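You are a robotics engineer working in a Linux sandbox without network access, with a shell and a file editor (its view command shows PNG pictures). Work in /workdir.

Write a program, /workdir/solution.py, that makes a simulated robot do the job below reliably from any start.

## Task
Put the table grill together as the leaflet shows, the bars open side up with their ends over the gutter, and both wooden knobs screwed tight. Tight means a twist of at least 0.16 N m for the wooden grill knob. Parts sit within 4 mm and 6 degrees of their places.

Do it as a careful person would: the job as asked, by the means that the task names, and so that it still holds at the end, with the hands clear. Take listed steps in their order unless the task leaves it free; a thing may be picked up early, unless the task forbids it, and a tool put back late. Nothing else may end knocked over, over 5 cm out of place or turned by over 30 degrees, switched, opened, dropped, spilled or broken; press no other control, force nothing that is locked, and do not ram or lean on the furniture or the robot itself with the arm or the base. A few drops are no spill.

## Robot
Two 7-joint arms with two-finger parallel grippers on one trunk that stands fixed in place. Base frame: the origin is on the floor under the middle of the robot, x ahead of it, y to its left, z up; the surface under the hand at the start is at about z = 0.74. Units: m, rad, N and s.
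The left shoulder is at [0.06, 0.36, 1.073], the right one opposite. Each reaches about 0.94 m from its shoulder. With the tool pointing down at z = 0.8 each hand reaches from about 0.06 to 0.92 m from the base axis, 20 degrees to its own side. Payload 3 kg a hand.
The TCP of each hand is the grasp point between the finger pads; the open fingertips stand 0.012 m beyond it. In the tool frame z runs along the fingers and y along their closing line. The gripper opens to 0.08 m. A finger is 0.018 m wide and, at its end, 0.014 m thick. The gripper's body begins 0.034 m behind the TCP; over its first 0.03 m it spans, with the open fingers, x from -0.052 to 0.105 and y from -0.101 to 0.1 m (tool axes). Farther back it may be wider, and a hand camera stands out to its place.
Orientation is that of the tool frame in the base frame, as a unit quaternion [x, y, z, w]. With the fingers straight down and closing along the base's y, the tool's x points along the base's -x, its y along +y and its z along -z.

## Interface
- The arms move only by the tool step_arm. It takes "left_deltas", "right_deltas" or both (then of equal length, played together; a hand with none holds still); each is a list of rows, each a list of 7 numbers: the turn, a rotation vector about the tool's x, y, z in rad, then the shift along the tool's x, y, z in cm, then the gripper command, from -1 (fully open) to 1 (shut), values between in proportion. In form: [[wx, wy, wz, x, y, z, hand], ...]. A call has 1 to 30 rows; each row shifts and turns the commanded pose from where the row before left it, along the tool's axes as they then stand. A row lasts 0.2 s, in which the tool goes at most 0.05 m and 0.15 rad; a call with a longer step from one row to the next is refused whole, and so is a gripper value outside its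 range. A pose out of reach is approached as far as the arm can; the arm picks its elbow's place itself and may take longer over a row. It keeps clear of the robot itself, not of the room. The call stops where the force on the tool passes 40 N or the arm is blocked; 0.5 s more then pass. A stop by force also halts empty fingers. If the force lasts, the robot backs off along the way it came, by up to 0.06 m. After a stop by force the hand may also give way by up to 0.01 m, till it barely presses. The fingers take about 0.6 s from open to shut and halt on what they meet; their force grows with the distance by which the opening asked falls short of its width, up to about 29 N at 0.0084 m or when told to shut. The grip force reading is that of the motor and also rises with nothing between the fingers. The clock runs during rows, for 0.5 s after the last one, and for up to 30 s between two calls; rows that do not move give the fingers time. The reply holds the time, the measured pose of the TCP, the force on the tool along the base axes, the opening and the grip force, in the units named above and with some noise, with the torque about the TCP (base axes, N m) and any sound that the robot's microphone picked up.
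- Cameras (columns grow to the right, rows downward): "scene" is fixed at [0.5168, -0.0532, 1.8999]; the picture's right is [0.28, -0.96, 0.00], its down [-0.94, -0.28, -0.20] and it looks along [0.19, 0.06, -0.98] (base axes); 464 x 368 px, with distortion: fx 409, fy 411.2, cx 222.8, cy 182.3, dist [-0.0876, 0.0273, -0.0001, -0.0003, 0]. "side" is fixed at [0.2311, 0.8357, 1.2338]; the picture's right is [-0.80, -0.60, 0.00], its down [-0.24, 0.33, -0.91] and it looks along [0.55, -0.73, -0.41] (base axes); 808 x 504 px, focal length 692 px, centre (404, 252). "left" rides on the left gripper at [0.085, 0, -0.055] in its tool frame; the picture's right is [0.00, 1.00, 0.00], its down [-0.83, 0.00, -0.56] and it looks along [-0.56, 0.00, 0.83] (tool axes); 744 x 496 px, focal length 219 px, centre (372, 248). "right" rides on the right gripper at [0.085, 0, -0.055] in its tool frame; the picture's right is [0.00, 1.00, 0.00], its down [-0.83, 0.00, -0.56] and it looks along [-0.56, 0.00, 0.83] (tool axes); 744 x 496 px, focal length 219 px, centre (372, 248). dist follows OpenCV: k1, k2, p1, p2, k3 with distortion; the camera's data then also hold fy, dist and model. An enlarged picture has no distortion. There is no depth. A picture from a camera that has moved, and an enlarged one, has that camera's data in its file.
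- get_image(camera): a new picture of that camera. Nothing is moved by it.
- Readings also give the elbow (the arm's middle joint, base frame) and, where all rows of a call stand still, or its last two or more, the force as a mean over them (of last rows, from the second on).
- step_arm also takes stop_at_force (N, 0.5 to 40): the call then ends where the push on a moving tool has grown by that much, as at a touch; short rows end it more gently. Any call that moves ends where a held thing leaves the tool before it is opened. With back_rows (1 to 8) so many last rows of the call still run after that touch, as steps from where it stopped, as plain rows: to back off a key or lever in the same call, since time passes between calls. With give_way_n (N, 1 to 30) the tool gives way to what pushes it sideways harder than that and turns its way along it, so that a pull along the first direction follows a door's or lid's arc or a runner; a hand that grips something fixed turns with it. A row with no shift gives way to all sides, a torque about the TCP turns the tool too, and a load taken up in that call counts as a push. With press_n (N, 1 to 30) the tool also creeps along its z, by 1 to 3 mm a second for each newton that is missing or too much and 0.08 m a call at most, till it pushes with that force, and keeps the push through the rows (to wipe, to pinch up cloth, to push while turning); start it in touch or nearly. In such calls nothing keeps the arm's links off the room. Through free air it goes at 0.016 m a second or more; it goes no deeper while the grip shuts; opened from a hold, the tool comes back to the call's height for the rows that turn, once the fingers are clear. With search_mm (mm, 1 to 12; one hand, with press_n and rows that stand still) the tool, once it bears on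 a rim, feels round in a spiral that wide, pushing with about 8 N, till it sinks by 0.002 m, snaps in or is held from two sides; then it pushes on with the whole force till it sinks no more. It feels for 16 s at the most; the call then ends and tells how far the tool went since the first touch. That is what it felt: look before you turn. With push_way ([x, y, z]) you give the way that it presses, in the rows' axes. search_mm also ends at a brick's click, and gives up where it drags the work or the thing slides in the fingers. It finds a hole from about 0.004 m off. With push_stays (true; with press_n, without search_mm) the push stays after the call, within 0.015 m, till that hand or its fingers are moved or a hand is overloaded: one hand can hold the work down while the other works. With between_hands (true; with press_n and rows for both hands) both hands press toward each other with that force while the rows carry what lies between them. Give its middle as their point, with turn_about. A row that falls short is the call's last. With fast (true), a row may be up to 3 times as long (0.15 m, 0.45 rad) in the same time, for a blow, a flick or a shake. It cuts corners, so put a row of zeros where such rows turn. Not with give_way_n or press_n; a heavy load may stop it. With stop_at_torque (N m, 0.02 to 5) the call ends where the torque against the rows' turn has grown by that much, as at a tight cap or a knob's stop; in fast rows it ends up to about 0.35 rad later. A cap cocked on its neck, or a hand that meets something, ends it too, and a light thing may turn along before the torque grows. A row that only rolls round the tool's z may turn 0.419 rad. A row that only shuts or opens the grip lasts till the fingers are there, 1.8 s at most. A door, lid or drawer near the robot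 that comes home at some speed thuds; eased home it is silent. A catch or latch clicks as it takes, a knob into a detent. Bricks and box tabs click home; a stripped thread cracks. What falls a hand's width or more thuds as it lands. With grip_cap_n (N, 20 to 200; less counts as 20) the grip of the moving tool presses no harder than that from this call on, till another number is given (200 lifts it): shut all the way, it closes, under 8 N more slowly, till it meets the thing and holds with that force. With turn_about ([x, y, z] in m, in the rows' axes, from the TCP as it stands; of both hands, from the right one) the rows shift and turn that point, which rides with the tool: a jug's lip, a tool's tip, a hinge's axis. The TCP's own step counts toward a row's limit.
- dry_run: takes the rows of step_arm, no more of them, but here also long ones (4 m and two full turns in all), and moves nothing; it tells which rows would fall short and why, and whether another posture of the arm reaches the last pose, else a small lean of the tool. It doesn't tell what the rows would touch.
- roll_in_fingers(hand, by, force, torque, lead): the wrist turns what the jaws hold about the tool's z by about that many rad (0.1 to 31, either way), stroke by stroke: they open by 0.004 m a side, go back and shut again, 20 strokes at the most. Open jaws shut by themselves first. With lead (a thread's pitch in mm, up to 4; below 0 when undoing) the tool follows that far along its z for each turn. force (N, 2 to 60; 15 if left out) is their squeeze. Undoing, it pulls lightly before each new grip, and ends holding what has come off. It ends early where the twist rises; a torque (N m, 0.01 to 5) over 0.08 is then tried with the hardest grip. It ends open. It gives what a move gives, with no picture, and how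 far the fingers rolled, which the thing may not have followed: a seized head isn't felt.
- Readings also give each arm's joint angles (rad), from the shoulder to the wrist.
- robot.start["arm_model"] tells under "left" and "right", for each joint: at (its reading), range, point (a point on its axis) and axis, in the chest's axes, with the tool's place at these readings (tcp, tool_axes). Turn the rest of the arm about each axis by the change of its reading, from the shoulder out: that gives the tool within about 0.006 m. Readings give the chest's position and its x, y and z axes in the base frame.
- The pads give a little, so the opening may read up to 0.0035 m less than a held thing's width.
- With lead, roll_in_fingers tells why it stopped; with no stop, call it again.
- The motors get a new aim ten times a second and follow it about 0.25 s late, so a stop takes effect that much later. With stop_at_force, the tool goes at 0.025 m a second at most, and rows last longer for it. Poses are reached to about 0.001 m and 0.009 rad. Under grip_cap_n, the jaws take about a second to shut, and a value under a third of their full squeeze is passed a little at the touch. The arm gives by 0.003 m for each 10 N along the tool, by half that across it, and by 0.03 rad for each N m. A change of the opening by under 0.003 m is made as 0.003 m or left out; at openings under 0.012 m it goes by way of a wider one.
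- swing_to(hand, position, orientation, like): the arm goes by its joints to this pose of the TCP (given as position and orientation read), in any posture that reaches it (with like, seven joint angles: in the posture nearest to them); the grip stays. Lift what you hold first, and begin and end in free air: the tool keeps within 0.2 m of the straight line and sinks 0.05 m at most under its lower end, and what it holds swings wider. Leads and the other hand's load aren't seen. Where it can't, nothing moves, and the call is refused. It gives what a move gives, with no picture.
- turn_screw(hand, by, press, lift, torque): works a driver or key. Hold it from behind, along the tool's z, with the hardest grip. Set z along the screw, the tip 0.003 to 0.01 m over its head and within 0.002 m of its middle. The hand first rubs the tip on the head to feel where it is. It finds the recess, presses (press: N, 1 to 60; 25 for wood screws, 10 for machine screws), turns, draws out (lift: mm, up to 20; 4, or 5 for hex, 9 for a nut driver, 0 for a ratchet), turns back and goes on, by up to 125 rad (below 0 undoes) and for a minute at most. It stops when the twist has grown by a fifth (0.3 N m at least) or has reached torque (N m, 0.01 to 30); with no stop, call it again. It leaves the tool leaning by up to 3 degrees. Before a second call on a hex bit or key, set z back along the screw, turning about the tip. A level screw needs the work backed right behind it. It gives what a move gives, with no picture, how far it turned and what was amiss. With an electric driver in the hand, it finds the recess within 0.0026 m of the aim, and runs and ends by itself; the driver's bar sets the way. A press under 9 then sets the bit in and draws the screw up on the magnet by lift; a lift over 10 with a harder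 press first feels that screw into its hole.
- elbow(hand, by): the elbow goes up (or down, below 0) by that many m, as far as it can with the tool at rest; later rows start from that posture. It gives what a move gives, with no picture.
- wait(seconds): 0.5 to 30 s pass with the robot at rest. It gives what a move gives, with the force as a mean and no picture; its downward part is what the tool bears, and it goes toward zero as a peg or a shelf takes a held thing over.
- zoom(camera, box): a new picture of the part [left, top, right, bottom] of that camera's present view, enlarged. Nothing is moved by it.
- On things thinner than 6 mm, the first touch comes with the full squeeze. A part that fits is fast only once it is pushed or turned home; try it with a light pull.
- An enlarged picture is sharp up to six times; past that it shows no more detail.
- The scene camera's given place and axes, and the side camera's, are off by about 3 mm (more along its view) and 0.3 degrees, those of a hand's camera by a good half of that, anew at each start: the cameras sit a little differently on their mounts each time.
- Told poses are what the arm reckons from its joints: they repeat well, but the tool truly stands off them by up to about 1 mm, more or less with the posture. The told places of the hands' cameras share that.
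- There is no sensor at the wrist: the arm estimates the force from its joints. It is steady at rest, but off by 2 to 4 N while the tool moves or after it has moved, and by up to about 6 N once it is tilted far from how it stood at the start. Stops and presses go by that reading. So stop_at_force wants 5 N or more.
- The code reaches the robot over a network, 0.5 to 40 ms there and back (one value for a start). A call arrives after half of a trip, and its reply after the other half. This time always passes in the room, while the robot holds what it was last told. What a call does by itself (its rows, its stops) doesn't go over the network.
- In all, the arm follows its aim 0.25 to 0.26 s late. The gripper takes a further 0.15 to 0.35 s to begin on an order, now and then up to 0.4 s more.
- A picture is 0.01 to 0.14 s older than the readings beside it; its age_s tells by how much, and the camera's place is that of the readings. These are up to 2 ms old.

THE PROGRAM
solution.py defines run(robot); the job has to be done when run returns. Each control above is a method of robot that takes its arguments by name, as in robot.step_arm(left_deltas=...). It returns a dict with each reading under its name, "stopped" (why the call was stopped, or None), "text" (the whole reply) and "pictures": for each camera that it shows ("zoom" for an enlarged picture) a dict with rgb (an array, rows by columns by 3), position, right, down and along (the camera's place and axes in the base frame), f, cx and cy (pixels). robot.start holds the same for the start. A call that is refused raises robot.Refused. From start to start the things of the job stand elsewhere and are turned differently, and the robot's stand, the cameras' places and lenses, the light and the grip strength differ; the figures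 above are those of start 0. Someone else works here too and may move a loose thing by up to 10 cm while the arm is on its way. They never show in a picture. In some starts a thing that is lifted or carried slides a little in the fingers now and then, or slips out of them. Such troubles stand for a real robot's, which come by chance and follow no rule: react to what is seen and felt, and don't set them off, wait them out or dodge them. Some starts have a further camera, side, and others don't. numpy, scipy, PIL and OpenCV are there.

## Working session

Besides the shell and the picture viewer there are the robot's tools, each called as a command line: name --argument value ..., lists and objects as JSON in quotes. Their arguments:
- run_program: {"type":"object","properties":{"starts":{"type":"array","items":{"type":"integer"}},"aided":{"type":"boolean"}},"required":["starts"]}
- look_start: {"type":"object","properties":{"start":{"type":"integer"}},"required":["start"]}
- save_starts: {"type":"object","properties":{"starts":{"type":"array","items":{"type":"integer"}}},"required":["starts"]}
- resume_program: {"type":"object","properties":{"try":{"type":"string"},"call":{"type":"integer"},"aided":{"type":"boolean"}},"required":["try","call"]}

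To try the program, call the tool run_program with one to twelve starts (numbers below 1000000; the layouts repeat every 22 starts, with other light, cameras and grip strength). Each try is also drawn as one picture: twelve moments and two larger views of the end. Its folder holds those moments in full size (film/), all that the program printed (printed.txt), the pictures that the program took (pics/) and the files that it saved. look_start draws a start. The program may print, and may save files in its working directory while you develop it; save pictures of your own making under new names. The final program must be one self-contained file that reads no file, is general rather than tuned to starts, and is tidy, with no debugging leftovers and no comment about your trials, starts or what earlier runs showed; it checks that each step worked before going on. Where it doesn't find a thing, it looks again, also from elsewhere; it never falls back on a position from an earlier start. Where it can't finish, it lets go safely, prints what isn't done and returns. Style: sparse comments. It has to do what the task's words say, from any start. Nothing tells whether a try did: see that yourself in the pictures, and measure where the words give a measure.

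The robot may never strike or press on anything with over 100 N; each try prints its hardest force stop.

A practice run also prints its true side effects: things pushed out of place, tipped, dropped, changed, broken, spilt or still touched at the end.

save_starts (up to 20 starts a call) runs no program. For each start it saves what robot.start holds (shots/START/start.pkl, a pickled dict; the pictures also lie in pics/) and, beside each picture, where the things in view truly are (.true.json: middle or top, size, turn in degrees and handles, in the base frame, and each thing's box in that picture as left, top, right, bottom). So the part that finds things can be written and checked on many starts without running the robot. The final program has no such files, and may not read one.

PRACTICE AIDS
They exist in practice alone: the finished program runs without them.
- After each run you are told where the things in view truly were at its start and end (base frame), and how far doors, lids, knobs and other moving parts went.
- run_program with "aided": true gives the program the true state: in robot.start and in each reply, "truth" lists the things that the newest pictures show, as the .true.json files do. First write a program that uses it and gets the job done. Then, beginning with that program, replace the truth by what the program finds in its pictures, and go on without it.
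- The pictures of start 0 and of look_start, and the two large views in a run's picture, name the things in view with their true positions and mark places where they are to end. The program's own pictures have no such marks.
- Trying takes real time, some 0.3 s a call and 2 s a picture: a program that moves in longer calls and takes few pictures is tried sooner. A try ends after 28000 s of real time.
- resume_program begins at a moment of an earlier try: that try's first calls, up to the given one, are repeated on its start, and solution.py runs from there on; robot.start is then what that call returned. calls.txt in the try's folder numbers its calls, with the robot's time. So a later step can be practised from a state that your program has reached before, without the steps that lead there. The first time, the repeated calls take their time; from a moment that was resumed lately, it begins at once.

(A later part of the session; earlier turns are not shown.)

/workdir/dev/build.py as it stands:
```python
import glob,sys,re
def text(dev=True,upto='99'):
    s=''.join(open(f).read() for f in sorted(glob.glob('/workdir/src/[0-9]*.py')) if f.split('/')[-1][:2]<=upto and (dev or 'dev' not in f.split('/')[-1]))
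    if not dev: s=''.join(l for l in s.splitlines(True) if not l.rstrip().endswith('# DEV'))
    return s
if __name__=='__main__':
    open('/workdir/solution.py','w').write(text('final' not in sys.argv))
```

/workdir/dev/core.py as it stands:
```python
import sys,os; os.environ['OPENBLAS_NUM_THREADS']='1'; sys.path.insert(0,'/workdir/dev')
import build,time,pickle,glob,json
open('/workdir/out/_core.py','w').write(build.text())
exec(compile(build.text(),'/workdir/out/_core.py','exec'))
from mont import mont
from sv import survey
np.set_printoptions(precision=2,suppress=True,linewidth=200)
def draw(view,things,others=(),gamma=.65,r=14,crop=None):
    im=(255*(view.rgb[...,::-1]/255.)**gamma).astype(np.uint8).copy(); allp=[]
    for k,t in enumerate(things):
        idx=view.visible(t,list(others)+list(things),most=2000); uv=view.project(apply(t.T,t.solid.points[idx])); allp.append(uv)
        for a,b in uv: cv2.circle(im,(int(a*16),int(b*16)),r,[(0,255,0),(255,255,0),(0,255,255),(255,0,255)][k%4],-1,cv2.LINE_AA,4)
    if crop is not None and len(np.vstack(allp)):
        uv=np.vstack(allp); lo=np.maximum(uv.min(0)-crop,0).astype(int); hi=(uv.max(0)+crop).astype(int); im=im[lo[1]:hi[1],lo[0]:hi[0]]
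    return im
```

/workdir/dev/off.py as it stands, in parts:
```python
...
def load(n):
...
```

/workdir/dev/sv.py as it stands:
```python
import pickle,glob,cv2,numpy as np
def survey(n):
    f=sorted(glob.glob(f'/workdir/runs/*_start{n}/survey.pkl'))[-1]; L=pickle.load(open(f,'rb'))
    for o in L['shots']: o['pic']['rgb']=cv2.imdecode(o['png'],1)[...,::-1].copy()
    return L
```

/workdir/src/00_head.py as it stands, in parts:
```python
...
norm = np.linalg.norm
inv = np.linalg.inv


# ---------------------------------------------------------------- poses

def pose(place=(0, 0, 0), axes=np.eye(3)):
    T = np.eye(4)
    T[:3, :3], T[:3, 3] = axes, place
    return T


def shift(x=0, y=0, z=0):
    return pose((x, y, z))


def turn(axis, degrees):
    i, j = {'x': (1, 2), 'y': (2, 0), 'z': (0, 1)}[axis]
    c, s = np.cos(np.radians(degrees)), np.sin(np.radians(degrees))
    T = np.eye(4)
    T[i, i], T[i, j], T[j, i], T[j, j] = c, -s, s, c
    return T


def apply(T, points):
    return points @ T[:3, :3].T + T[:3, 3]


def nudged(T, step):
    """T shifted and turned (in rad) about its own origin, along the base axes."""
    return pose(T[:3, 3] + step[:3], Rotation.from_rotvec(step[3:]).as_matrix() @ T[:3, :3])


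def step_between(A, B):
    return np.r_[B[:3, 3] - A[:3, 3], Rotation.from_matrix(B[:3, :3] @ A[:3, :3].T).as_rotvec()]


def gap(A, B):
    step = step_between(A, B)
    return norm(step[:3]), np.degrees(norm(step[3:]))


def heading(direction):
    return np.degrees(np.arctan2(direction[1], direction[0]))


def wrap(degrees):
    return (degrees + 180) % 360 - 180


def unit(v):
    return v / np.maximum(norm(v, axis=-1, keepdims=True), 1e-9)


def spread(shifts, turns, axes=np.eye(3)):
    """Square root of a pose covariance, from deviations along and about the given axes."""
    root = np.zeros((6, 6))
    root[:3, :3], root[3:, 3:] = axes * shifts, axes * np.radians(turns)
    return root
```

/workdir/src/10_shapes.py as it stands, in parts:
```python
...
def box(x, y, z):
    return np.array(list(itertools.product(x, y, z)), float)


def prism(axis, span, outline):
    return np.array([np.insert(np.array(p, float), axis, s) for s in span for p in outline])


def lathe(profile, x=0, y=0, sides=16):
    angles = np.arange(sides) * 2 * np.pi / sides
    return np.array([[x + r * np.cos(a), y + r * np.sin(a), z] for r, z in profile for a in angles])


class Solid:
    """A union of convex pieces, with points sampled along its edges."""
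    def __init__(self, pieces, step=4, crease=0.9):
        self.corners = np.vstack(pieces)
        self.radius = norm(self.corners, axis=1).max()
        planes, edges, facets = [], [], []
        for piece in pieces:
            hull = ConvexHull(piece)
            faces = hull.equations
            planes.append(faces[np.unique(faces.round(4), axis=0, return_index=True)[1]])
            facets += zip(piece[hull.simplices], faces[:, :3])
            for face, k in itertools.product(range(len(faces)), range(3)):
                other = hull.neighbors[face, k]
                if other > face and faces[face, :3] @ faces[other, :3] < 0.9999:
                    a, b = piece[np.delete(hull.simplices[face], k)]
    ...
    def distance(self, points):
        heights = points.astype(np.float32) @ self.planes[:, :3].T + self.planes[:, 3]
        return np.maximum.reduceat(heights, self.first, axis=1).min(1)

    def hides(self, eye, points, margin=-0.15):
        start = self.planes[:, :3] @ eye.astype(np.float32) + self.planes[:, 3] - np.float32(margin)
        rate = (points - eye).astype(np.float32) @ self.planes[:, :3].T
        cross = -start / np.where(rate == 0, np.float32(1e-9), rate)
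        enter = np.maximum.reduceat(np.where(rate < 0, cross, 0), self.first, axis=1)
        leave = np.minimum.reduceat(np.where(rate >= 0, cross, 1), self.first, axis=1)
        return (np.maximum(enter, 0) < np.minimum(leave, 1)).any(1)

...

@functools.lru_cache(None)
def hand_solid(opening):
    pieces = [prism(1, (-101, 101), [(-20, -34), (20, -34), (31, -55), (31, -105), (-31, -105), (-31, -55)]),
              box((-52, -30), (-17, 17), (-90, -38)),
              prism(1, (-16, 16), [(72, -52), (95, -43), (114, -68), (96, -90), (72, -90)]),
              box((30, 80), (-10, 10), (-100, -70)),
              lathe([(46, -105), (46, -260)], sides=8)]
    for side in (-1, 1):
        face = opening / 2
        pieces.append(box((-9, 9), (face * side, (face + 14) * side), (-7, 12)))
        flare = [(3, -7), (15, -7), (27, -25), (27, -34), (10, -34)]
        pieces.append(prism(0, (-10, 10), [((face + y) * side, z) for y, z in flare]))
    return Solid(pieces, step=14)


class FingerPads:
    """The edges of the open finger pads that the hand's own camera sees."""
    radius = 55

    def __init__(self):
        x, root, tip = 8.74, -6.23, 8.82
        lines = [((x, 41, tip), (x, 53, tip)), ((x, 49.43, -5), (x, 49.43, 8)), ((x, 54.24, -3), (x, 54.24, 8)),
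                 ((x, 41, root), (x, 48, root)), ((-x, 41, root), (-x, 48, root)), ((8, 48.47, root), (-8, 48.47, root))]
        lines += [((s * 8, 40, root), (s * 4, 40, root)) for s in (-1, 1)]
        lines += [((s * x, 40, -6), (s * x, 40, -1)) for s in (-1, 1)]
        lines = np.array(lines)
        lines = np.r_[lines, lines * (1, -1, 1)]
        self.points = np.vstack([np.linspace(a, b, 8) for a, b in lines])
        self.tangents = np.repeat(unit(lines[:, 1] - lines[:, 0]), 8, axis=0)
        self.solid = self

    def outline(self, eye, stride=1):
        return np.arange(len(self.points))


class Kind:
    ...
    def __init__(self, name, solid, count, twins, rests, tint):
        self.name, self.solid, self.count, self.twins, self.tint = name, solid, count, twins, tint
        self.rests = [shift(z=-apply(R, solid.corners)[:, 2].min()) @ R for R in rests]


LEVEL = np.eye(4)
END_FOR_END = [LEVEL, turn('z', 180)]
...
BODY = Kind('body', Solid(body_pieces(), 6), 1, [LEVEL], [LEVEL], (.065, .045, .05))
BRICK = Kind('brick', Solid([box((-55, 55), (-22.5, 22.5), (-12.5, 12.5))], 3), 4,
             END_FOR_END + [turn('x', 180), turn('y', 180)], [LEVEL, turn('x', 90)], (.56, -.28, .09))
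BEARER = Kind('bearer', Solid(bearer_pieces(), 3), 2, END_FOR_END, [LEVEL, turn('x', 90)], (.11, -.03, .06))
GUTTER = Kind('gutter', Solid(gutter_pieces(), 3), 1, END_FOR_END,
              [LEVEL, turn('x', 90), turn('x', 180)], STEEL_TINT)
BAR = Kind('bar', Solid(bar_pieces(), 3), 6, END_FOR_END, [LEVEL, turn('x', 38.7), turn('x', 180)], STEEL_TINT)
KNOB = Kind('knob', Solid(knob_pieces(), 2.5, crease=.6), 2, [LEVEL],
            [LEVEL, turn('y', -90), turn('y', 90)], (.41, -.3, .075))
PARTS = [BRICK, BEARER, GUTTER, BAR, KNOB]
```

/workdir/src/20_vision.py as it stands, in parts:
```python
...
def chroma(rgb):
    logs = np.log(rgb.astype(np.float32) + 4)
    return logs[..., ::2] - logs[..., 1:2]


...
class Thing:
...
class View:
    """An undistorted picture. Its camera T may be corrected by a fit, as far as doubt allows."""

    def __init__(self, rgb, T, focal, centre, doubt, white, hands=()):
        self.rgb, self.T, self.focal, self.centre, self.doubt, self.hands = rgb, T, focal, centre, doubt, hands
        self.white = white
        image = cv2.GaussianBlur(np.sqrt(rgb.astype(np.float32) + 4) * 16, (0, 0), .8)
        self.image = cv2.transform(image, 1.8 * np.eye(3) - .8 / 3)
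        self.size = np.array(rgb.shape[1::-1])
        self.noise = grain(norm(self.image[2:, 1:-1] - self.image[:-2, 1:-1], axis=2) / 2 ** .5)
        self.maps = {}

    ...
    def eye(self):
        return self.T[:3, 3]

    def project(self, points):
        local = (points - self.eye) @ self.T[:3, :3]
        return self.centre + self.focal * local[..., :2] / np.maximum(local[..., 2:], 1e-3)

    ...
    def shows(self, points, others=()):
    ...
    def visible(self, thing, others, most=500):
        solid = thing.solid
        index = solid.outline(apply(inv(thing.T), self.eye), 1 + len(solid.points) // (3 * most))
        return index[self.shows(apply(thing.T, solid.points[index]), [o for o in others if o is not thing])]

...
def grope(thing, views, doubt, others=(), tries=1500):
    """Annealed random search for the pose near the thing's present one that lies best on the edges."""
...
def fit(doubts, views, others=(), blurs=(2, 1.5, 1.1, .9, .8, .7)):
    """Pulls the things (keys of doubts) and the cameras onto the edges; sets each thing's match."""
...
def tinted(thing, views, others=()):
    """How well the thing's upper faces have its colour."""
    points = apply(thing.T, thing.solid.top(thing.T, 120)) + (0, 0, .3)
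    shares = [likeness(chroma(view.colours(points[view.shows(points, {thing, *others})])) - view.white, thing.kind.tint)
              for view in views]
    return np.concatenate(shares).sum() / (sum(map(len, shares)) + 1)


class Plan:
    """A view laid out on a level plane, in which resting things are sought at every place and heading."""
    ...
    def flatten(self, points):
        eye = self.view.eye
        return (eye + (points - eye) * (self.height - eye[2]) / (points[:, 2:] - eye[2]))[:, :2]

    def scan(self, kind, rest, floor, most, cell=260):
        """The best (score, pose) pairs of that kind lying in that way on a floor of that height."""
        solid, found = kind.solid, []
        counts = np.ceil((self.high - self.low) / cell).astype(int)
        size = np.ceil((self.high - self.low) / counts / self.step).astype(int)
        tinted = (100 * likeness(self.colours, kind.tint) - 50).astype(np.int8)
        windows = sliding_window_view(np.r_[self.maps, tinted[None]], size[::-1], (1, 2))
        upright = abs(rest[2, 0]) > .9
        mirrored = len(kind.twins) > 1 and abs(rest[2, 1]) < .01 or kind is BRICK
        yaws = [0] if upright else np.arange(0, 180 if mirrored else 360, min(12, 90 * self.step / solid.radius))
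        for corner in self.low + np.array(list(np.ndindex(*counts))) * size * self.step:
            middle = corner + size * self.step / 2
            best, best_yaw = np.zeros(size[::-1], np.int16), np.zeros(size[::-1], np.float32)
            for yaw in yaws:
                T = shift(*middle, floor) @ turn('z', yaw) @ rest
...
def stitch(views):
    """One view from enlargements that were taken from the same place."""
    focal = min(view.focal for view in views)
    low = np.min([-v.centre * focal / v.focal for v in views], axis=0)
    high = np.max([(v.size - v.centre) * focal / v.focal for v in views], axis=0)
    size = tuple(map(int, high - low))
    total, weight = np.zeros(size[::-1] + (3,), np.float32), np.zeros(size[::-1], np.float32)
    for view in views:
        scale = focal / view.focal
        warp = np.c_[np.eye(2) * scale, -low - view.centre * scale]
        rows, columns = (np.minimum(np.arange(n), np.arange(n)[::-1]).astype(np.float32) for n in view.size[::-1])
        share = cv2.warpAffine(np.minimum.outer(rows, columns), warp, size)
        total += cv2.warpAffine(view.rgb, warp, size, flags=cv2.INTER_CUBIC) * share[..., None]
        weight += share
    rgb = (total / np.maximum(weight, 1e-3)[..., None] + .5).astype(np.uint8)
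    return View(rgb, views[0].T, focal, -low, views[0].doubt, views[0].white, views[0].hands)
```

```bash
cd /workdir && python3 -c "
import pickle,numpy as np
for n in (0,5,10,19):
    s=pickle.load(open(f'shots/{n}/start.pkl','rb'))
    print(n,s['chest position'],s['chest axes'],{k:(v['rgb'].shape,np.round(v['position'],3),round(v['f'])) for k,v in s['pictures'].items()})
print(s.keys())
import json
for h in ('left','right'):
  m=s['arm_model'][h]
  print(h,json.dumps(m))
print(s['pictures']['scene'].keys())
"; ls shots; cat runs/008_start7/calls.txt | head -20; python3 -c "
import json,glob
f=sorted(glob.glob('/workdir/shots/0/pics/*scene*.true.json'))[0]; d=json.load(open(f)); print(json.dumps(d)[:900])"
```

```text
0 [0.0, 0.0, 1.0731] [[1.0, 0.0, 0.0], [0.0, 1.0, 0.0], [0.0, 0.0, 1.0]] {'scene': ((368, 464, 3), array([ 0.517, -0.053,  1.9  ]), 409), 'right': ((496, 744, 3), array([ 0.443, -0.205,  1.15 ]), 219), 'left': ((496, 744, 3), array([0.502, 0.377, 1.16 ]), 219), 'side': ((504, 808, 3), array([0.231, 0.836, 1.234]), 692)}
5 [-0.0001, -0.0, 1.0733] [[1.0, -0.0004, 0.0], [0.0004, 1.0, 0.0], [0.0, 0.0, 1.0]] {'scene': ((368, 464, 3), array([ 0.435, -0.315,  1.957]), 411), 'right': ((496, 744, 3), array([ 0.523, -0.256,  1.131]), 219), 'left': ((496, 744, 3), array([0.296, 0.631, 1.066]), 219), 'side': ((504, 808, 3), array([1.012, 1.07 , 1.228]), 648)}
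10 [0.0, -0.0001, 1.0731] [[1.0, 0.0, 0.0], [0.0, 1.0, 0.0], [0.0, 0.0, 1.0]] {'scene': ((368, 464, 3), array([0.513, 0.019, 2.024]), 421), 'right': ((496, 744, 3), array([ 0.287, -0.64 ,  1.062]), 219), 'left': ((496, 744, 3), array([0.412, 0.204, 1.156]), 219), 'side': ((504, 808, 3), array([0.069, 0.78 , 1.157]), 692)}
19 [0.0, -0.0, 1.073] [[1.0, -0.0004, 0.0], [0.0004, 1.0, 0.0], [0.0, 0.0, 1.0]] {'scene': ((368, 464, 3), array([0.734, 0.039, 2.022]), 353), 'right': ((496, 744, 3), array([ 0.494, -0.117,  1.14 ]), 219), 'left': ((496, 744, 3), array([0.237, 0.689, 1.075]), 219), 'side': ((504, 808, 3), array([-0.137,  1.748,  1.387]), 692)}
dict_keys(['stopped', 'text', 'time_s', 'left_position', 'left_orientation', 'left_contact_force', 'left_wrist_torque', 'left_grip_width', 'left_finger_force', 'left_joint angles', 'left_elbow', 'right_position', 'right_orientation', 'right_contact_force', 'right_wrist_torque', 'right_grip_width', 'right_finger_force', 'right_joint angles', 'right_elbow', 'chest position', 'chest axes', 'pictures', 'arm_model'])
left {"at": [-0.90757, -0.31974, 0.0096, 2.55551, 0.00262, 0.90478, -0.90286], "range": [[-2.86234, 2.86234], [-1.72788, 1.72788], [-2.86234, 2.86234], [0.10472, 3.03687], [-2.86234, 2.86234], [-0.57596, 3.12414], [-3.64774, 2.07694]], "point": [[0.06, 0.36, 0.0], [0.06, 0.36, 0.0], [-0.0012, 0.2817, 0.3], [0.0477, 0.3429, 0.3259], [0.2672, 0.6195, 0.1539], [0.2672, 0.6195, 0.1539], [0.3219, 0.6886, 0.047]], "axis": [[0.0, 0.0, -1.0], [-0.788, 0.6157, 0.0], [0.1936, 0.2477, -0.9493], [-0.7823, 0.6229, 0.003], [-0.4887, -0.6168, 0.617], [-0.7834, 0.6216, 0.0009], [0.0001, -0.0014, 1.0]], "slides": [false, false, false, false, false, false, false], "tcp": [0.3219, 0.6887, -0.053], "tool_axes": [[-1.0, 0.0028, 0.0001], [0.0028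, 1.0, 0.0014], [-0.0001, 0.0014, -1.0]]}
right {"at": [0.36024, 0.06772, 0.07941, 1.94936, -0.00576, 1.12469, 0.44296], "range": [[-2.86234, 2.86234], [-1.72788, 1.72788], [-2.86234, 2.86234], [0.10472, 3.03687], [-2.86234, 2.86234], [-0.57596, 3.12414], [-3.64774, 2.07694]], "point": [[0.06, -0.36, 0.0], [0.06, -0.36, 0.0], [0.08, -0.3525, 0.3153], [0.1545, -0.3174, 0.3097], [0.5, -0.1544, 0.2185], [0.5, -0.1544, 0.2185], [0.5795, -0.1167, 0.1115]], "axis": [[0.0, 0.0, 1.0], [-0.3526, 0.9358, 0.0], [0.0633, 0.0238, 0.9977], [-0.4256, 0.9049, 0.0054], [0.8154, 0.386, -0.4314], [-0.4278, 0.9039, 0.0001], [0.0001, 0.0002, -1.0]], "slides": [false, false, false, false, false, false, false], "tcp": [0.5795, -0.1167, 0.0115], "tool_axes": [[-1.0, 0.0009, -0.0001], [0.0009, 1.0, 0.0002], [0.0001, 0.0002, -1.0]]}
dict_keys(['position', 'right', 'down', 'along', 'f', 'cx', 'cy', 'fy', 'dist', 'model', 'age_s', 'rgb'])
0
1
10
11
12
13
14
15
16
17
18
19
2
20
21
22
23
24
25
3
4
5
6
7
8
9
1 2.0 s step_arm
2 4.7 s step_arm
3 8.5 s step_arm
4 9.7 s step_arm
5 11.2 s step_arm
6 12.8 s step_arm
7 14.3 s step_arm
8 14.3 s get_image
9 16.0 s step_arm
10 16.1 s get_image
11 18.0 s step_arm
12 18.0 s get_image
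13 20.0 s step_arm
14 20.0 s get_image
15 21.7 s step_arm
16 21.8 s get_image
17 22.9 s step_arm
18 22.9 s get_image
19 23.7 s step_arm
20 24.9 s step_arm
{"time_s": 0.0, "things": [{"name": "table grill body", "centre": [0.674, 0.047, 0.781], "size": [0.384, 0.211, 0.082], "yaw": -96.0, "tilt": 0, "foot_top_z": [0.74, 0.822], "box": [143, 142, 276, 253]}, {"name": "grill bar", "centre": [0.816, 0.495, 0.766], "size": [0.024, 0.196, 0.017], "yaw": -90.0, "tilt": 0, "foot_top_z": [0.757, 0.775], "box": [60, 80, 92, 143]}, {"name": "grill bar", "centre": [0.815, 0.457, 0.766], "size": [0.024, 0.196, 0.017], "yaw": -90.0, "tilt": 0, "foot_top_z": [0.757, 0.775], "box": [72, 83, 103, 146]}, {"name": "grill bar", "centre": [0.815, 0.419, 0.766], "size": [0.024, 0.196, 0.017], "yaw": -90.0, "tilt": 0, "foot_top_z": [0.757, 0.775], "box": [84, 87, 115, 150]}, {"name": "grill bar", "centre": [0.815, 0.381, 0.766], "size": [0.024, 0.196, 0.017], "yaw": -90.0, "tilt": 0, "foot_top_z": [0.757, 0.775], "box": [97, 90, 127, 153]}, {"name": "grill bar",
```

```bash
cd /workdir && python3 - <<'EOF'
import re
s=open('src/10_shapes.py').read()
old=s[s.index("@functools.lru_cache(None)\ndef hand_solid"):s.index("class FingerPads")]
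new='''@functools.lru_cache(None)
def hand_solid(opening, camera=True):
    pieces = [prism(1, (-101, 101), [(-20, -34), (20, -34), (31, -55), (31, -105), (-31, -105), (-31, -55)]),
              box((-52, -30), (-17, 17), (-90, -38)),
              lathe([(46, -105), (46, -260)], sides=8)]
    if camera:
        pieces.append(prism(1, (-16, 16), [(72, -52), (95, -43), (114, -68), (96, -90), (72, -90)]))
        pieces.append(box((30, 80), (-10, 10), (-100, -70)))
    for side in (-1, 1):
        face = opening / 2
        pieces.append(box((-9, 9), (face * side, (face + 14) * side), (-7, 12)))
        flare = [(3, -7), (15, -7), (27, -25), (27, -34), (10, -34)]
        pieces.append(prism(0, (-10, 10), [((face + y) * side, z) for y, z in flare]))
    return Solid(pieces, step=7)


FOREARM = Solid([lathe([(60, -60), (60, 430)], sides=8)], step=40)


'''
s=s.replace(old,new)
s=s.replace('''    def hides(self, eye, points, margin=-0.15):''','''    def nearest(self, points, most):
        points = points[((points > self.low - most) & (points < self.high + most)).all(1)]
        return min(most, self.distance(points).min()) if len(points) else most

    def hides(self, eye, points, margin=-0.15):''')
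s=s.replace('''        self.radius = norm(self.corners, axis=1).max()
''','''        self.radius = norm(self.corners, axis=1).max()
        self.low, self.high = self.corners.min(0), self.corners.max(0)
''')
open('src/10_shapes.py','w').write(s)
EOF
cat > src/30_robot.py <<'EOF'


# ---------------------------------------------------------------- arms and cameras

class Trouble(Exception):
    """A step went wrong, so that the things have to be looked at anew."""


def tool_down(place, yaw=0, pitch=0):
    """At yaw 0 the hand's camera is toward the robot; pitch swings the fingertips away from it."""
    return shift(*place) @ turn('z', yaw) @ turn('y', 180 - pitch)


def rigid(place, axes):
    return pose(1000 * np.array(place), Rotation.from_matrix(axes).as_matrix())


def eased(count):
    return (1 - np.cos(np.arange(1, count + 1) * np.pi / count)) / 2


class Camera:
    def __init__(self, name, picture):
        self.name, self.lens = name, picture
        self.size = np.array(picture['rgb'].shape[1::-1])
        self.told = self.told_pose(picture)
        self.fix, self.white = np.eye(4), np.zeros(2, np.float32)

    @staticmethod
    def told_pose(picture):
        return rigid(picture['position'], np.c_[picture['right'], picture['down'], picture['along']])

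    def pixels(self, T, points):
        lens, local = self.lens, apply(inv(T), points)
        local[:, 2] = np.maximum(local[:, 2], .2 * norm(local, axis=1))
        matrix = np.array([[lens['f'], 0, lens['cx']], [0, lens.get('fy', lens['f']), lens['cy']], [0, 0, 1]])
        distortion = np.array(lens.get('dist', np.zeros(5)), float)
        return cv2.projectPoints(local, np.zeros(3), np.zeros(3), matrix, distortion)[0][:, 0]


class Arm:
    UPPER, FORE, WRIST_OFFSET, TOOL = 326.6, 392.8, 88, 207

    def __init__(self, name, start):
        model = start['arm_model'][name]
        chest = rigid(start['chest position'], np.transpose(start['chest axes']))
        self.name, self.side = name, 1 if name == 'left' else -1
        self.shoulder = apply(chest, 1000 * np.array(model['point'][1]))
        self.rolls = np.sort(self.side * np.degrees(model['range'][6]))
        self.camera = Camera(name, start['pictures'][name])
        self.opening, self.load, self.in_hand = 80, None, None
        self.read(start)
        self.mount = inv(self.T) @ self.camera.told

    def read(self, reply):
        def reading(key):
            return np.array(reply[f'{self.name}_{key}'])
        self.width, self.squeeze = 1000 * reading('grip_width'), reading('finger_force')
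        self.force, self.elbow = reading('contact_force'), 1000 * reading('elbow')
        self.roll = self.side * np.degrees(reading('joint angles')[6])
        self.stand(pose(1000 * reading('position'), Rotation.from_quat(reading('orientation')).as_matrix()))

    def stand(self, T):
        self.T = T
        if self.load:
            self.load.T = T @ self.in_hand

    def posture(self, T):
        """With the elbow up: the reach to spare, the forearm's twist and the tool's roll."""
        z = T[:3, 2]
        forearm = unit((T[:3, 3] - self.shoulder) * (1, 1, 0))
        for _ in range(4):
            out = unit(forearm - (forearm @ z) * z)
            arm = T[:3, 3] - self.TOOL * z - self.WRIST_OFFSET * out - self.shoulder
            length, level = norm(arm), unit(arm * (1, 1, 0))
            corner = np.arccos(min(1, (self.FORE ** 2 + length ** 2 - self.UPPER ** 2) / (2 * self.FORE * length)))
            dip = corner + .21 - np.arcsin(arm[2] / length)
            forearm = level * np.cos(dip) - UP * np.sin(dip)
        under = -level * np.sin(dip) - UP * np.cos(dip)
        twist = np.degrees(np.arctan2(z @ np.cross(forearm, under), z @ under))
        roll = np.degrees(np.arctan2(-out @ T[:3, 1], -out @ T[:3, 0]))
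        return self.UPPER + self.FORE - length, twist, self.rolls.mean() + wrap(roll - self.rolls.mean())

    def strain(self, T):
        """How awkward that pose is; infinite where the arm cannot take it."""
        spare, twist, roll = self.posture(T)
        room = min(roll - self.rolls[0], self.rolls[1] - roll)
        if spare < 6 or abs(twist) > 125 or room < 8:
            return np.inf
        return max(0, 25 - spare) / 10 + max(0, abs(twist) - 70) / 30 + max(0, 30 - room) / 15 + abs(roll) / 120

    def line(self, start, goal, speed=45):
        """Poses, one for each row, that turn the way round on which the wrist keeps off its stop."""
        quaternion = Rotation.from_matrix(goal[:3, :3] @ start[:3, :3].T).as_quat()
        swing = heading(goal[:3, 3] - self.shoulder) - heading(start[:3, 3] - self.shoulder)
        roll = self.posture(start)[2]
        natural = swing + self.posture(goal)[2] - (self.roll + wrap(roll - self.roll) if start is self.T else roll)
        yaw = wrap(2 * np.degrees(np.arctan2(quaternion[2], quaternion[3])))
        if abs(yaw) > 30:
            yaw = natural + wrap(yaw - natural)
        step = step_between(start, pose(goal[:3, 3], (turn('z', -yaw) @ goal)[:3, :3]))
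        rows = max(norm(step[:3]) / speed, (norm(step[3:]) + np.radians(abs(yaw))) / .145)
        path = []
        for s in eased(int(np.ceil(1.58 * rows)) or 1):
            T = nudged(start, s * step)
            path.append(pose(T[:3, 3], (turn('z', s * yaw) @ T)[:3, :3]))
        return path

    def through(self, goals, speed=45):
        return [T for start, goal in zip([self.T] + goals, goals) for T in self.line(start, goal, speed)]

    def rows(self, path):
        rows = []
        for A, B in zip([self.T] + path, path):
            step = inv(A) @ B
            turned = Rotation.from_matrix(step[:3, :3]).as_rotvec()
            rows.append(np.r_[turned, step[:3, 3] / 10, 1 - self.opening / 40].tolist())
        return rows

    def solids(self, camera):
        opening = 2 * round(self.width / 2)
        if camera is self.camera:
            return [(hand_solid(opening, False), self.T)]
        along = unit(apply(self.T, np.array([0, 0, -self.TOOL])) - self.elbow)
        across = unit(np.cross(UP, along))
        return [(hand_solid(opening), self.T), (FOREARM, pose(self.elbow, np.c_[across, np.cross(along, across), along]))]


class Rig:
    def __init__(self, robot):
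        self.robot = robot
        self.arms = self.left, self.right = Arm('left', robot.start), Arm('right', robot.start)
        self.scene = Camera('scene', robot.start['pictures']['scene'])

    def other(self, arm):
        return self.right if arm is self.left else self.left

    def call(self, control, **arguments):
        try:
            reply = getattr(self.robot, control)(**arguments)
        except self.robot.Refused as refusal:
            raise Trouble(f'{control} was refused: {refusal}')
        if 'left_position' in reply:
            for arm in self.arms:
                arm.read(reply)
        DEV.called(self, control, arguments, reply)  # DEV
        return reply

    def play(self, paths, **options):
        """Takes the hands along their paths together; tells why they were stopped, if they were."""
        count = max(map(len, paths.values()))
        rows = {f'{arm.name}_deltas': arm.rows(path + path[-1:] * (count - len(path))) for arm, path in paths.items()}
        for first in range(0, count, 30):
            reply = self.call('step_arm', **{key: value[first:first + 30] for key, value in rows.items()}, **options)
            if reply['stopped']:
                return reply['stopped']

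    def move(self, ways, speed=45, within=6):
        """Takes each hand through its poses in free air, and corrects it till it is that near the last."""
        paths = {arm: arm.through(goals, speed) + goals[-1:] for arm, goals in ways.items()}
        for _ in range(3):
            stopped = self.play(paths)
            if stopped:
                raise Trouble(stopped)
            misses = {arm: np.hypot(*np.multiply(gap(arm.T, goals[-1]), (1, 1.5))) for arm, goals in ways.items()}
            paths = {arm: arm.through(ways[arm][-1:]) + ways[arm][-1:] for arm in ways if misses[arm] > within}
            if not paths:
                return
        if max(misses.values()) > 6:
            raise Trouble('a hand did not get to its place')

    def feel(self, arm, goal, force=6, speed=1.5):
        """A slow straight move that ends at a touch; tells how far it fell short."""
        step = step_between(arm.T, goal)
        count = int(max(norm(step[:3]) / speed, norm(step[3:]) / .02)) + 1
        self.play({arm: [nudged(arm.T, step * (k + 1) / count) for k in range(count)]}, stop_at_force=force)
        return (goal[:3, 3] - arm.T[:3, 3]) @ unit(step[:3])

    def grip(self, openings):
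        for arm, opening in openings.items():
            arm.opening = opening
        self.play({arm: [arm.T] for arm in openings})

    def zoom(self, camera, low, high):
        size = np.clip((high - low) / camera.size, 1 / 6, .999).max() * camera.size
        low = np.clip((low + high - size) / 2, 0, camera.size - size)
        picture = self.call('zoom', camera=camera.name, box=[*map(int, low), *map(int, low + size)])['pictures']['zoom']
        told = camera.told_pose(picture)
        for arm in self.arms:
            if arm.camera is camera:
                arm.stand(told @ inv(arm.mount))
        doubt = spread(.7, .08) if camera is self.scene else spread(.4, .1)
        return View(picture['rgb'], told @ camera.fix, picture['f'], np.array([picture['cx'], picture['cy']]) - .5,
                    doubt, camera, [solid for arm in self.arms for solid in arm.solids(camera)])

    def look(self, arm, points, border=10):
        """An enlarged view of those points from that hand, or from the scene camera if there is none."""
        camera = arm.camera if arm else self.scene
        pixels = camera.pixels((arm.T @ arm.mount if arm else camera.told) @ camera.fix, points)
        pixels = np.clip(pixels, 0, camera.size)
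        return self.zoom(camera, pixels.min(0) - border, pixels.max(0) + border)

    def mosaic(self, low, high, focal=1150):
        """The scene camera's view of that part of the table, put together from enlargements."""
        camera = self.scene
        pixels = camera.pixels(camera.told, grid(low, high, 20, TABLE + 20))
        pixels = pixels[((pixels > 0) & (pixels < camera.size)).all(1)]
        size = np.floor(camera.size * min(1, camera.lens['f'] / focal))
        counts = np.ceil((np.ptp(pixels, axis=0) - 6) / (size - 6)).astype(int)
        corners = pixels.min(0) + np.array(list(np.ndindex(*counts))) * (size - 6)
        return stitch([self.zoom(camera, corner, corner + size) for corner in corners
                       if ((pixels > corner + 3) & (pixels < corner + size - 3)).all(1).sum() > 8])

    def calibrate(self, arm):
        """Finds how the camera truly sits on the hand, from its view of the open fingers."""
        pads = Thing(FingerPads(), arm.T)
        view = self.look(arm, apply(arm.T, pads.solid.points), 18)
        view.T, view.hands, pads.T = arm.mount, [], np.eye(4)
        grope(pads, [view], spread(2, 0))
        view.T, view.doubt, pads.T = inv(pads.T) @ view.T, spread(2, .17), np.eye(4)
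        fit({pads: spread(0, 0)}, [view])
        if pads.match > .4:
            arm.camera.fix = inv(arm.mount) @ view.T
        DEV.log('pads', arm.name, pads.match, arm.camera.fix[:3, 3])  # DEV
EOF
python3 - <<'EOF'
s=open('/workdir/src/00_head.py').read()
s=s.replace("inv = np.linalg.inv\n","inv = np.linalg.inv\nUP = np.array([0., 0., 1.])\nTABLE = 740\n")
s+='''

def grid(low, high, step, z):
    return box(np.arange(low[0], high[0] + 1, step), np.arange(low[1], high[1] + 1, step), [z])
'''
open('/workdir/src/00_head.py','w').write(s)
s=open('/workdir/src/20_vision.py').read()
s=s.replace('''    def __init__(self, rgb, T, focal, centre, doubt, white, hands=()):
        self.rgb, self.T, self.focal, self.centre, self.doubt, self.hands = rgb, T, focal, centre, doubt, hands
        self.white = white
''','''    def __init__(self, rgb, T, focal, centre, doubt, camera, hands):
        self.rgb, self.T, self.focal, self.centre = rgb, T, focal, centre
        self.doubt, self.camera, self.hands = doubt, camera, hands
''')
s=s.replace("view.white","view.camera.white").replace("views[0].white","views[0].camera")
open('/workdir/src/20_vision.py','w').write(s)
EOF
grep -n "white" src/20_vision.py; python3 -c "
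import pickle;s=pickle.load(open('/workdir/shots/0/start.pkl','rb'));p=s['pictures']['left'];print({k:v for k,v in p.items() if k!='rgb'})"
```

```text
242:    shares = [likeness(chroma(view.colours(points[view.shows(points, {thing, *others})])) - view.camera.white, thing.kind.tint)
257:        self.colours = chroma(cv2.resize(rgb, None, fx=.5, fy=.5, interpolation=cv2.INTER_AREA)) - view.camera.white
{'position': array([0.5023, 0.3772, 1.1595]), 'right': array([-0.0013,  1.    ,  0.    ]), 'down': array([0.8264, 0.0011, 0.563 ]), 'along': array([ 5.630e-01,  7.000e-04, -8.265e-01]), 'f': 218.9, 'cx': 372.0, 'cy': 248.0, 'age_s': 0.029}
```

```bash
cd /workdir && cat > src/40_bench.py <<'EOF'


# ---------------------------------------------------------------- what lies where

TABLE_LOW, TABLE_HIGH = (480, -680), (990, 680)


def resting(along, about, rise=0, tilt=0):
    return spread((along, along, rise), (tilt, tilt, about))


def clearance(solid, T, others, most=10):
    """The least distance from a solid in that pose to those things; below 0 where they overlap."""
    for other in others:
        between = inv(T) @ other.T
        if norm(between[:3, 3]) < solid.radius + other.solid.radius + most:
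            most = solid.nearest(apply(between, other.solid.points), most)
            most = other.solid.nearest(apply(inv(between), solid.points), most)
    return most


def balance_white(view, others):
    """Takes the commonest colour on the middle of the table for the table's."""
    points = grid((570, -300), (900, 300), 12, TABLE)
    colours = chroma(view.colours(points[view.shows(points, others)]))
    white = np.median(colours, 0)
    for radius in (.15, .06, .03, .03):
        off = norm(colours - white, axis=1)
        white = np.median(colours[off <= max(radius, np.percentile(off, 10))], 0)
    view.camera.white = white.astype(np.float32)


def find_body(scene, views):
    """Finds the grill's body, and by it how the scene camera truly stands."""
    brackets = box((-126, -116, -106, 106, 116, 126), (-115, -108, -100), [46.3])

    def brightness(body):
        points = apply(body.T, brackets)
        return np.concatenate([v.colours(points[v.shows(points, [body])])[:, 1] for v in [scene] + views]).mean()

    scene.doubt, bodies = spread(0, 0), []
    for _, T in Plan(scene, (500, -400), (950, 400), TABLE + 72, 4, rim=220).scan(BODY, LEVEL, TABLE, 2):
        body = min((Thing(BODY, T @ twin) for twin in END_FOR_END), key=brightness)
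        grope(body, [scene], resting(4, 1.2), tries=500)
        fit({body: resting(3, 1, 5)}, [scene])
        bodies.append(body)
    body = max(bodies, key=lambda body: body.match)
    told, first = scene.T @ inv(scene.camera.fix), body.T
    grope(body, views, resting(6, .4, 4))
    fit({body: resting(5, 1, 5)}, views)
    scene.T, scene.doubt = body.T @ inv(first) @ scene.T, spread(4, .3)
    fit({body: resting(3, 1, 3)}, views + [scene])
    scene.camera.fix = inv(told) @ scene.T
    return body


def judge(thing, views, others, rise):
    """Fits a guessed part to the views that show it best; its merit tells how likely it is there."""
    corners = apply(thing.T, thing.solid.spots[:30])
    shown = sorted(views[1:], key=lambda v: -v.shows(corners, others).mean() / norm(v.eye - thing.place))
    views = views[:1] + shown[:2]
    doubt = resting(2, 8 if thing.kind is KNOB else 1.5, 0, 1)
    sight = thing.place - views[0].eye
    doubt[:3, 2] = sight / sight[2] * rise
    grope(thing, views, doubt, others, tries=800)
    fit({thing: resting(2, 3, 3, 3)}, views, others)
    thing.merit = thing.match + .25 * min(tinted(thing, views, others), .6)
    return thing


def find_parts(views, known, low, high, kinds):
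    """Adds to the known things the parts that the first view shows in that region."""
    for view in views:
        view.doubt = spread(0, 0)
    plan = Plan(views[0], low, high, TABLE + 32, 2)
    found = list(known)
    for usual in (True, False):
        guesses = []
        for kind in kinds:
            missing = kind.count - sum(thing.kind is kind for thing in found)
            for rest in (kind.rests[:1 + (kind is KNOB)] if usual else kind.rests) * bool(missing):
                for _, T in plan.scan(kind, rest, TABLE + 11, 3 * missing + 8, found):
                    guesses.append(judge(Thing(kind, T), views, found, 7))
        for guess in sorted(guesses, key=lambda guess: guess.kind.merit - guess.merit):
            DEV.guess(guess)  # DEV
            wanted = sum(thing.kind is guess.kind for thing in found) < guess.kind.count
            if wanted and guess.merit > guess.kind.merit and clearance(guess.solid, guess.T, found) > -2.5:
                found.append(guess)
    return found
EOF
python3 - <<'EOF'
s=open('/workdir/src/20_vision.py').read()
s=s.replace('''    def scan(self, kind, rest, floor, most, cell=260):
        """The best (score, pose) pairs of that kind lying in that way on a floor of that height."""
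        solid, found = kind.solid, []
''','''    def scan(self, kind, rest, floor, most, taken=(), cell=260):
        """The best (score, pose) pairs of that kind lying in that way on a floor of that height."""
        solid, found = kind.solid, []
        free = np.ones(self.colours.shape[:2], np.uint8)
        for thing in taken:
            if thing.kind is not BODY:
                corners = (self.flatten(apply(thing.T, thing.solid.corners)) - self.origin) / self.step
                cv2.fillConvexPoly(free, cv2.convexHull(corners.round().astype(np.int32)), 0)
''')
s=s.replace("sliding_window_view(np.r_[self.maps, tinted[None]], size[::-1], (1, 2))","sliding_window_view(np.r_[self.maps, tinted[None]] * free.astype(np.int8), size[::-1], (1, 2))")
open('/workdir/src/20_vision.py','w').write(s)
s=open('/workdir/src/10_shapes.py').read()
s=s.replace("self.name, self.solid, self.count, self.twins, self.tint = name, solid, count, twins, tint\n","self.name, self.solid, self.count, self.twins, self.tint = name, solid, count, twins, tint\n        self.merit = .3\n")
open('/workdir/src/10_shapes.py','w').write(s)
EOF
cat > src/05_dev.py <<'EOF'


import time, pickle
np.set_printoptions(precision=1, suppress=True, linewidth=200)
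class Dev:
    truth = None; count = 0; guesses = []; t0 = time.process_time(); w0 = time.time(); quiet = False; now = 0; calls = 0
    def log(self, *a):
        if not self.quiet:
            print('[%d %.0fs]' % (self.calls, self.now), *['%.2f' % x if isinstance(x, (float, np.floating)) else x for x in a], flush=True)
    def called(self, rig, control, arguments, reply):
        self.calls += 1
        self.now = reply.get('time_s', self.now)
        if reply.get('truth'):
            self.truth = reply['truth']
        extra = [l for l in reply['text'].split('\n') if l.strip() and not l.startswith(('left', 'right', 'chest', 'time', 'truth'))]
        if control not in ('zoom', 'dry_run') and (extra or reply.get('stopped')):
            self.log('   !', control, reply.get('stopped'), '|', ' / '.join(extra)[:400])
    def guess(self, g):
        self.guesses.append(g)
    def true_things(self):
        KN = {'body': BODY, 'brick': BRICK, 'bearer': BEARER, 'gutter': GUTTER, 'bar': BAR, 'knob': KNOB}
        out = []
        for t in self.truth or []:
            k = KN.get(t['name'].split()[-1])
            if not k: continue
            c = np.array(t['centre']) * 1000; y = t['yaw']
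            if k is BODY: T = shift(c[0], c[1], 740) @ turn('z', y) @ shift(y=17.5)
            elif k is KNOB: T = shift(*c) @ (turn('z', y + 180) @ turn('y', 90 - t['tilt']) if t['tilt'] > 45 else turn('y', -90))
            else: T = shift(*c) @ turn('z', y + (90 if k in (BAR, BRICK) else 0))
            out.append(Thing(k, T))
        return out
    def err(self, t):
        c = [u for u in self.true_things() if u.kind is t.kind]
        if not c: return ''
        u = min(c, key=lambda u: norm(u.place - t.place)); d = t.T[:3, 0] @ u.T[:3, 0]
        return 'err%s %.0f' % (t.place - u.place, np.degrees(np.arccos(np.clip(d if t.kind in (BODY, KNOB) else abs(d), -1, 1))))
    def say(self, t):
        return '%s %s yaw %.1f pitch %.1f roll %.1f m %.2f %s' % (t.kind.name, t.place, heading(t.T[:3, 0]), np.degrees(np.arcsin(t.T[2, 0])), np.degrees(np.arctan2(t.T[2, 1], t.T[2, 2])), t.match, self.err(t))
    def draw(self, view, things, others=()):
        im = (255 * (view.rgb[..., ::-1] / 255.) ** .65).astype(np.uint8).copy()
        for k, t in enumerate(things):
            idx = view.visible(t, list(others) + list(things), most=1200)
            for a, b in view.project(apply(t.T, t.solid.points[idx])):
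                cv2.circle(im, (int(a * 16), int(b * 16)), 12, [(0, 255, 0), (255, 255, 0), (0, 255, 255), (255, 0, 255)][k % 4], -1, cv2.LINE_AA, 4)
        return im
    def show(self, tag, views, things, others=()):
        if self.quiet: return
        t = time.process_time()
        ims = [self.draw(v, things, others) for v in views]
        ims = [cv2.resize(i, None, fx=496 / i.shape[0], fy=496 / i.shape[0]) for i in ims]
        name = '%03d_%s' % (self.calls, tag)
        cv2.imwrite('d' + name + '.jpg', np.hstack(ims), [1, 85])
        pickle.dump(dict(views=[dict(png=cv2.imencode('.png', v.rgb)[1], T=v.T, focal=v.focal, centre=v.centre, doubt=v.doubt, cam=v.camera.name, white=v.camera.white,
                                     hands=[(('arm',) if s is FOREARM else s.key, T) for s, T in v.hands]) for v in views],
                         things=[(t.kind.name, t.T) for t in things], others=[(t.kind.name, t.T) for t in others if t not in things], truth=self.truth), open('d' + name + '.pkl', 'wb'))
DEV = Dev()
EOF
python3 - <<'EOF'
s=open('/workdir/src/10_shapes.py').read()
s=s.replace("    return Solid(pieces, step=7)\n","    solid = Solid(pieces, step=7); solid.key = (opening, camera); return solid  # DEV\n    return Solid(pieces, step=7)\n")
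open('/workdir/src/10_shapes.py','w').write(s)
EOF
cat > dev/off.py <<'EOF'
from core import *
MOUNT=shift(85,0,-55.7)@turn('y',-34.23)@turn('z',90)
class Cam:
    def __init__(s,name): s.name=name; s.fix=np.eye(4); s.white=np.zeros(2,np.float32)
def mk(o,cam,doubt):
    p=o['pic']; C=Camera.told_pose(p)
    hands=[] if o['cam']=='scene' else [(hand_solid(80,False),C@inv(MOUNT))]
    return View(p['rgb'],C@cam.fix,p['f'],np.array([p['cx']-.5,p['cy']-.5]),doubt,cam,hands)
def load(n):
    L=survey(n); sh=L['shots']; cams={k:Cam(k) for k in ('scene','left','right')}
    for o in sh:
        if o['tag']=='fingers':
            p=o['pic']; v=View(p['rgb'],MOUNT.copy(),p['f'],np.array([p['cx']-.5,p['cy']-.5]),spread(0,0),None,[])
            pads=Thing(FingerPads(),np.eye(4)); grope(pads,[v],spread(2,0)); v.T=inv(pads.T)@v.T; pads.T=np.eye(4); v.doubt=spread(2,.17)
            fit({pads:spread(0,0)},[v]); cams[o['cam']].fix=inv(MOUNT)@v.T
    V={'scene':stitch([mk(o,cams['scene'],spread(3.5,.3)) for o in sh if o['tag']=='tile'])}
    for o in sh:
        if o['tag'] in('watch','top','mid'): V[o['tag']+o['cam'][0]]=mk(o,cams[o['cam']],spread(.4,.1))
    DEV.truth=list({(t['name'],tuple(t['centre'])):t for o in sh for t in o['truth']}.values())
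    return V
ALL=(0,1,2,3,4,7,8,9,11,12,14,16,17,20)
if __name__=='__main__':
    for n in ([int(a) for a in sys.argv[1:]] or ALL):
        V=load(n); sc=V['scene']; t0=time.time(); hv=[V[k] for k in ('watchl','watchr','topl','topr','midl','midr')]
        b=find_body(sc,hv)
        for v in (sc,V['midl'],V['midr']): balance_white(v,[b])
        t1=time.time(); DEV.guesses=[]
        found=find_parts([sc]+hv[2:],[b],TABLE_LOW,TABLE_HIGH,PARTS); tr=DEV.true_things()
        print(n,DEV.say(b),'t %.1f %.1f'%(t1-t0,time.time()-t1))
        e=lambda t:min(norm(u.place-t.place) for u in tr if u.kind is t.kind)
        print('    '+' | '.join('%s %s/%d ok>%.2f bad<%.2f e%.0f'%(k.name,sum(e(t)<7 for t in found if t.kind is k),k.count,min([t.merit for t in found if t.kind is k and e(t)<7]+[9]),max([t.merit for t in DEV.guesses if t.kind is k and e(t)>30 and clearance(t.solid,t.T,[u for u in found if e(u)<7])>-2.5]+[0]),max([e(t) for t in found if t.kind is k]+[0])) for k in PARTS))
EOF
cd dev && (python3 off.py 0 1 2 3 4 7 8 > ../out/a.txt 2>&1 & python3 off.py 9 11 12 14 16 17 20 > ../out/b.txt 2>&1; wait; cat ../out/a.txt ../out/b.txt)
```

```text
0 body [692.41  45.25 740.42] yaw -96.0 pitch 0.0 roll 0.0 m 0.50 err[1.   0.08 0.42] 0 t 2.2 19.7
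    brick 4/4 ok>0.70 bad<0.59 e2 | bearer 2/2 ok>0.64 bad<0.56 e3 | gutter 1/1 ok>0.53 bad<0.48 e1 | bar 5/6 ok>0.60 bad<0.42 e230 | knob 2/2 ok>0.67 bad<0.30 e2
1 body [753.2   56.97 740.68] yaw -159.1 pitch 0.0 roll 0.0 m 0.44 err[ 0.93 -0.69  0.68] 0 t 2.0 20.7
    brick 4/4 ok>0.73 bad<0.59 e1 | bearer 2/2 ok>0.71 bad<0.51 e1 | gutter 1/1 ok>0.62 bad<0.33 e2 | bar 6/6 ok>0.53 bad<0.48 e3 | knob 2/2 ok>0.65 bad<0.18 e3
2 body [692.34  75.87 739.69] yaw -90.1 pitch 0.0 roll 0.0 m 0.50 err[-0.16 -0.13 -0.31] 0 t 2.1 19.9
    brick 4/4 ok>0.68 bad<0.51 e2 | bearer 1/2 ok>0.77 bad<0.54 e403 | gutter 1/1 ok>0.62 bad<0.38 e1 | bar 6/6 ok>0.63 bad<0.48 e2 | knob 2/2 ok>0.71 bad<0.28 e1
3 body [ 720.2  -120.88  740.28] yaw -3.2 pitch 0.0 roll 0.0 m 0.43 err[ 0.29 -0.36  0.28] 0 t 2.4 20.7
    brick 4/4 ok>0.69 bad<0.52 e2 | bearer 2/2 ok>0.64 bad<0.48 e2 | gutter 1/1 ok>0.58 bad<0.31 e3 | bar 6/6 ok>0.52 bad<0.49 e1 | knob 2/2 ok>0.59 bad<0.36 e0
4 body [ 720.21 -124.69  740.3 ] yaw -90.0 pitch 0.0 roll 0.0 m 0.47 err[-0.29 -0.69  0.3 ] 0 t 2.1 22.4
    brick 4/4 ok>0.70 bad<0.56 e1 | bearer 2/2 ok>0.64 bad<0.41 e1 | gutter 1/1 ok>0.50 bad<0.42 e3 | bar 5/6 ok>0.52 bad<0.48 e586 | knob 2/2 ok>0.58 bad<0.24 e1
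7 body [786.15  36.61 739.67] yaw 87.6 pitch 0.0 roll 0.0 m 0.50 err[ 0.64 -0.   -0.33] 0 t 2.3 20.5
    brick 4/4 ok>0.67 bad<0.61 e2 | bearer 1/2 ok>0.67 bad<0.44 e42 | gutter 1/1 ok>0.56 bad<0.30 e3 | bar 6/6 ok>0.59 bad<0.44 e2 | knob 2/2 ok>0.72 bad<0.28 e1
8 body [708.33 -60.1  740.28] yaw -85.8 pitch 0.0 roll 0.0 m 0.44 err[-0.12 -0.32  0.28] 0 t 2.2 23.2
    brick 4/4 ok>0.58 bad<0.50 e2 | bearer 2/2 ok>0.66 bad<0.57 e1 | gutter 1/1 ok>0.48 bad<0.37 e2 | bar 6/6 ok>0.59 bad<0.48 e2 | knob 2/2 ok>0.68 bad<0.32 e0
9 body [726.5  -13.82 740.24] yaw 178.3 pitch 0.0 roll 0.0 m 0.48 err[ 0.11 -0.33  0.24] 0 t 1.7 17.2
    brick 4/4 ok>0.76 bad<0.57 e2 | bearer 2/2 ok>0.65 bad<0.64 e1 | gutter 1/1 ok>0.61 bad<0.35 e1 | bar 6/6 ok>0.58 bad<0.50 e1 | knob 2/2 ok>0.65 bad<0.32 e2
11 body [ 740.29 -163.78  740.33] yaw -0.6 pitch 0.0 roll 0.0 m 0.46 err[-0.02 -0.27  0.33] 0 t 1.9 19.1
    brick 4/4 ok>0.72 bad<0.50 e1 | bearer 2/2 ok>0.69 bad<0.57 e1 | gutter 1/1 ok>0.54 bad<0.36 e2 | bar 6/6 ok>0.56 bad<0.43 e2 | knob 2/2 ok>0.71 bad<0.26 e1
12 body [738.66  58.19 739.79] yaw -0.8 pitch 0.0 roll 0.0 m 0.46 err[ 0.36 -0.31 -0.21] 0 t 2.0 19.4
    brick 4/4 ok>0.61 bad<0.50 e1 | bearer 2/2 ok>0.56 bad<0.50 e1 | gutter 1/1 ok>0.53 bad<0.43 e2 | bar 6/6 ok>0.65 bad<0.42 e2 | knob 1/2 ok>0.67 bad<0.41 e383
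14 body [770.07  15.6  740.55] yaw 178.1 pitch 0.0 roll 0.0 m 0.49 err[0.68 0.09 0.55] 0 t 1.9 20.3
    brick 4/4 ok>0.75 bad<0.66 e3 | bearer 1/2 ok>0.68 bad<0.61 e43 | gutter 1/1 ok>0.52 bad<0.35 e1 | bar 6/6 ok>0.59 bad<0.56 e1 | knob 2/2 ok>0.68 bad<0.41 e1
16 body [ 728.52 -118.02  740.26] yaw -92.1 pitch 0.0 roll 0.0 m 0.46 err[-0.97 -0.41  0.26] 0 t 2.3 21.5
    brick 4/4 ok>0.70 bad<0.49 e2 | bearer 2/2 ok>0.66 bad<0.65 e2 | gutter 1/1 ok>0.54 bad<0.45 e2 | bar 6/6 ok>0.61 bad<0.51 e3 | knob 2/2 ok>0.65 bad<0.42 e2
17 body [750.5   -8.75 740.54] yaw -93.5 pitch 0.0 roll 0.0 m 0.51 err[ 0.02 -0.84  0.54] 1 t 2.1 21.1
    brick 4/4 ok>0.77 bad<0.61 e2 | bearer 2/2 ok>0.62 bad<0.55 e2 | gutter 1/1 ok>0.58 bad<0.31 e2 | bar 6/6 ok>0.61 bad<0.44 e2 | knob 2/2 ok>0.70 bad<0.24 e1
20 body [752.27 -51.27 740.81] yaw -84.8 pitch 0.0 roll 0.0 m 0.45 err[-0.17  0.2   0.81] 0 t 2.0 22.7
    brick 4/4 ok>0.73 bad<0.61 e1 | bearer 2/2 ok>0.76 bad<0.67 e1 | gutter 1/1 ok>0.63 bad<0.42 e1 | bar 5/6 ok>0.59 bad<0.45 e311 | knob 2/2 ok>0.65 bad<0.29 e1
```

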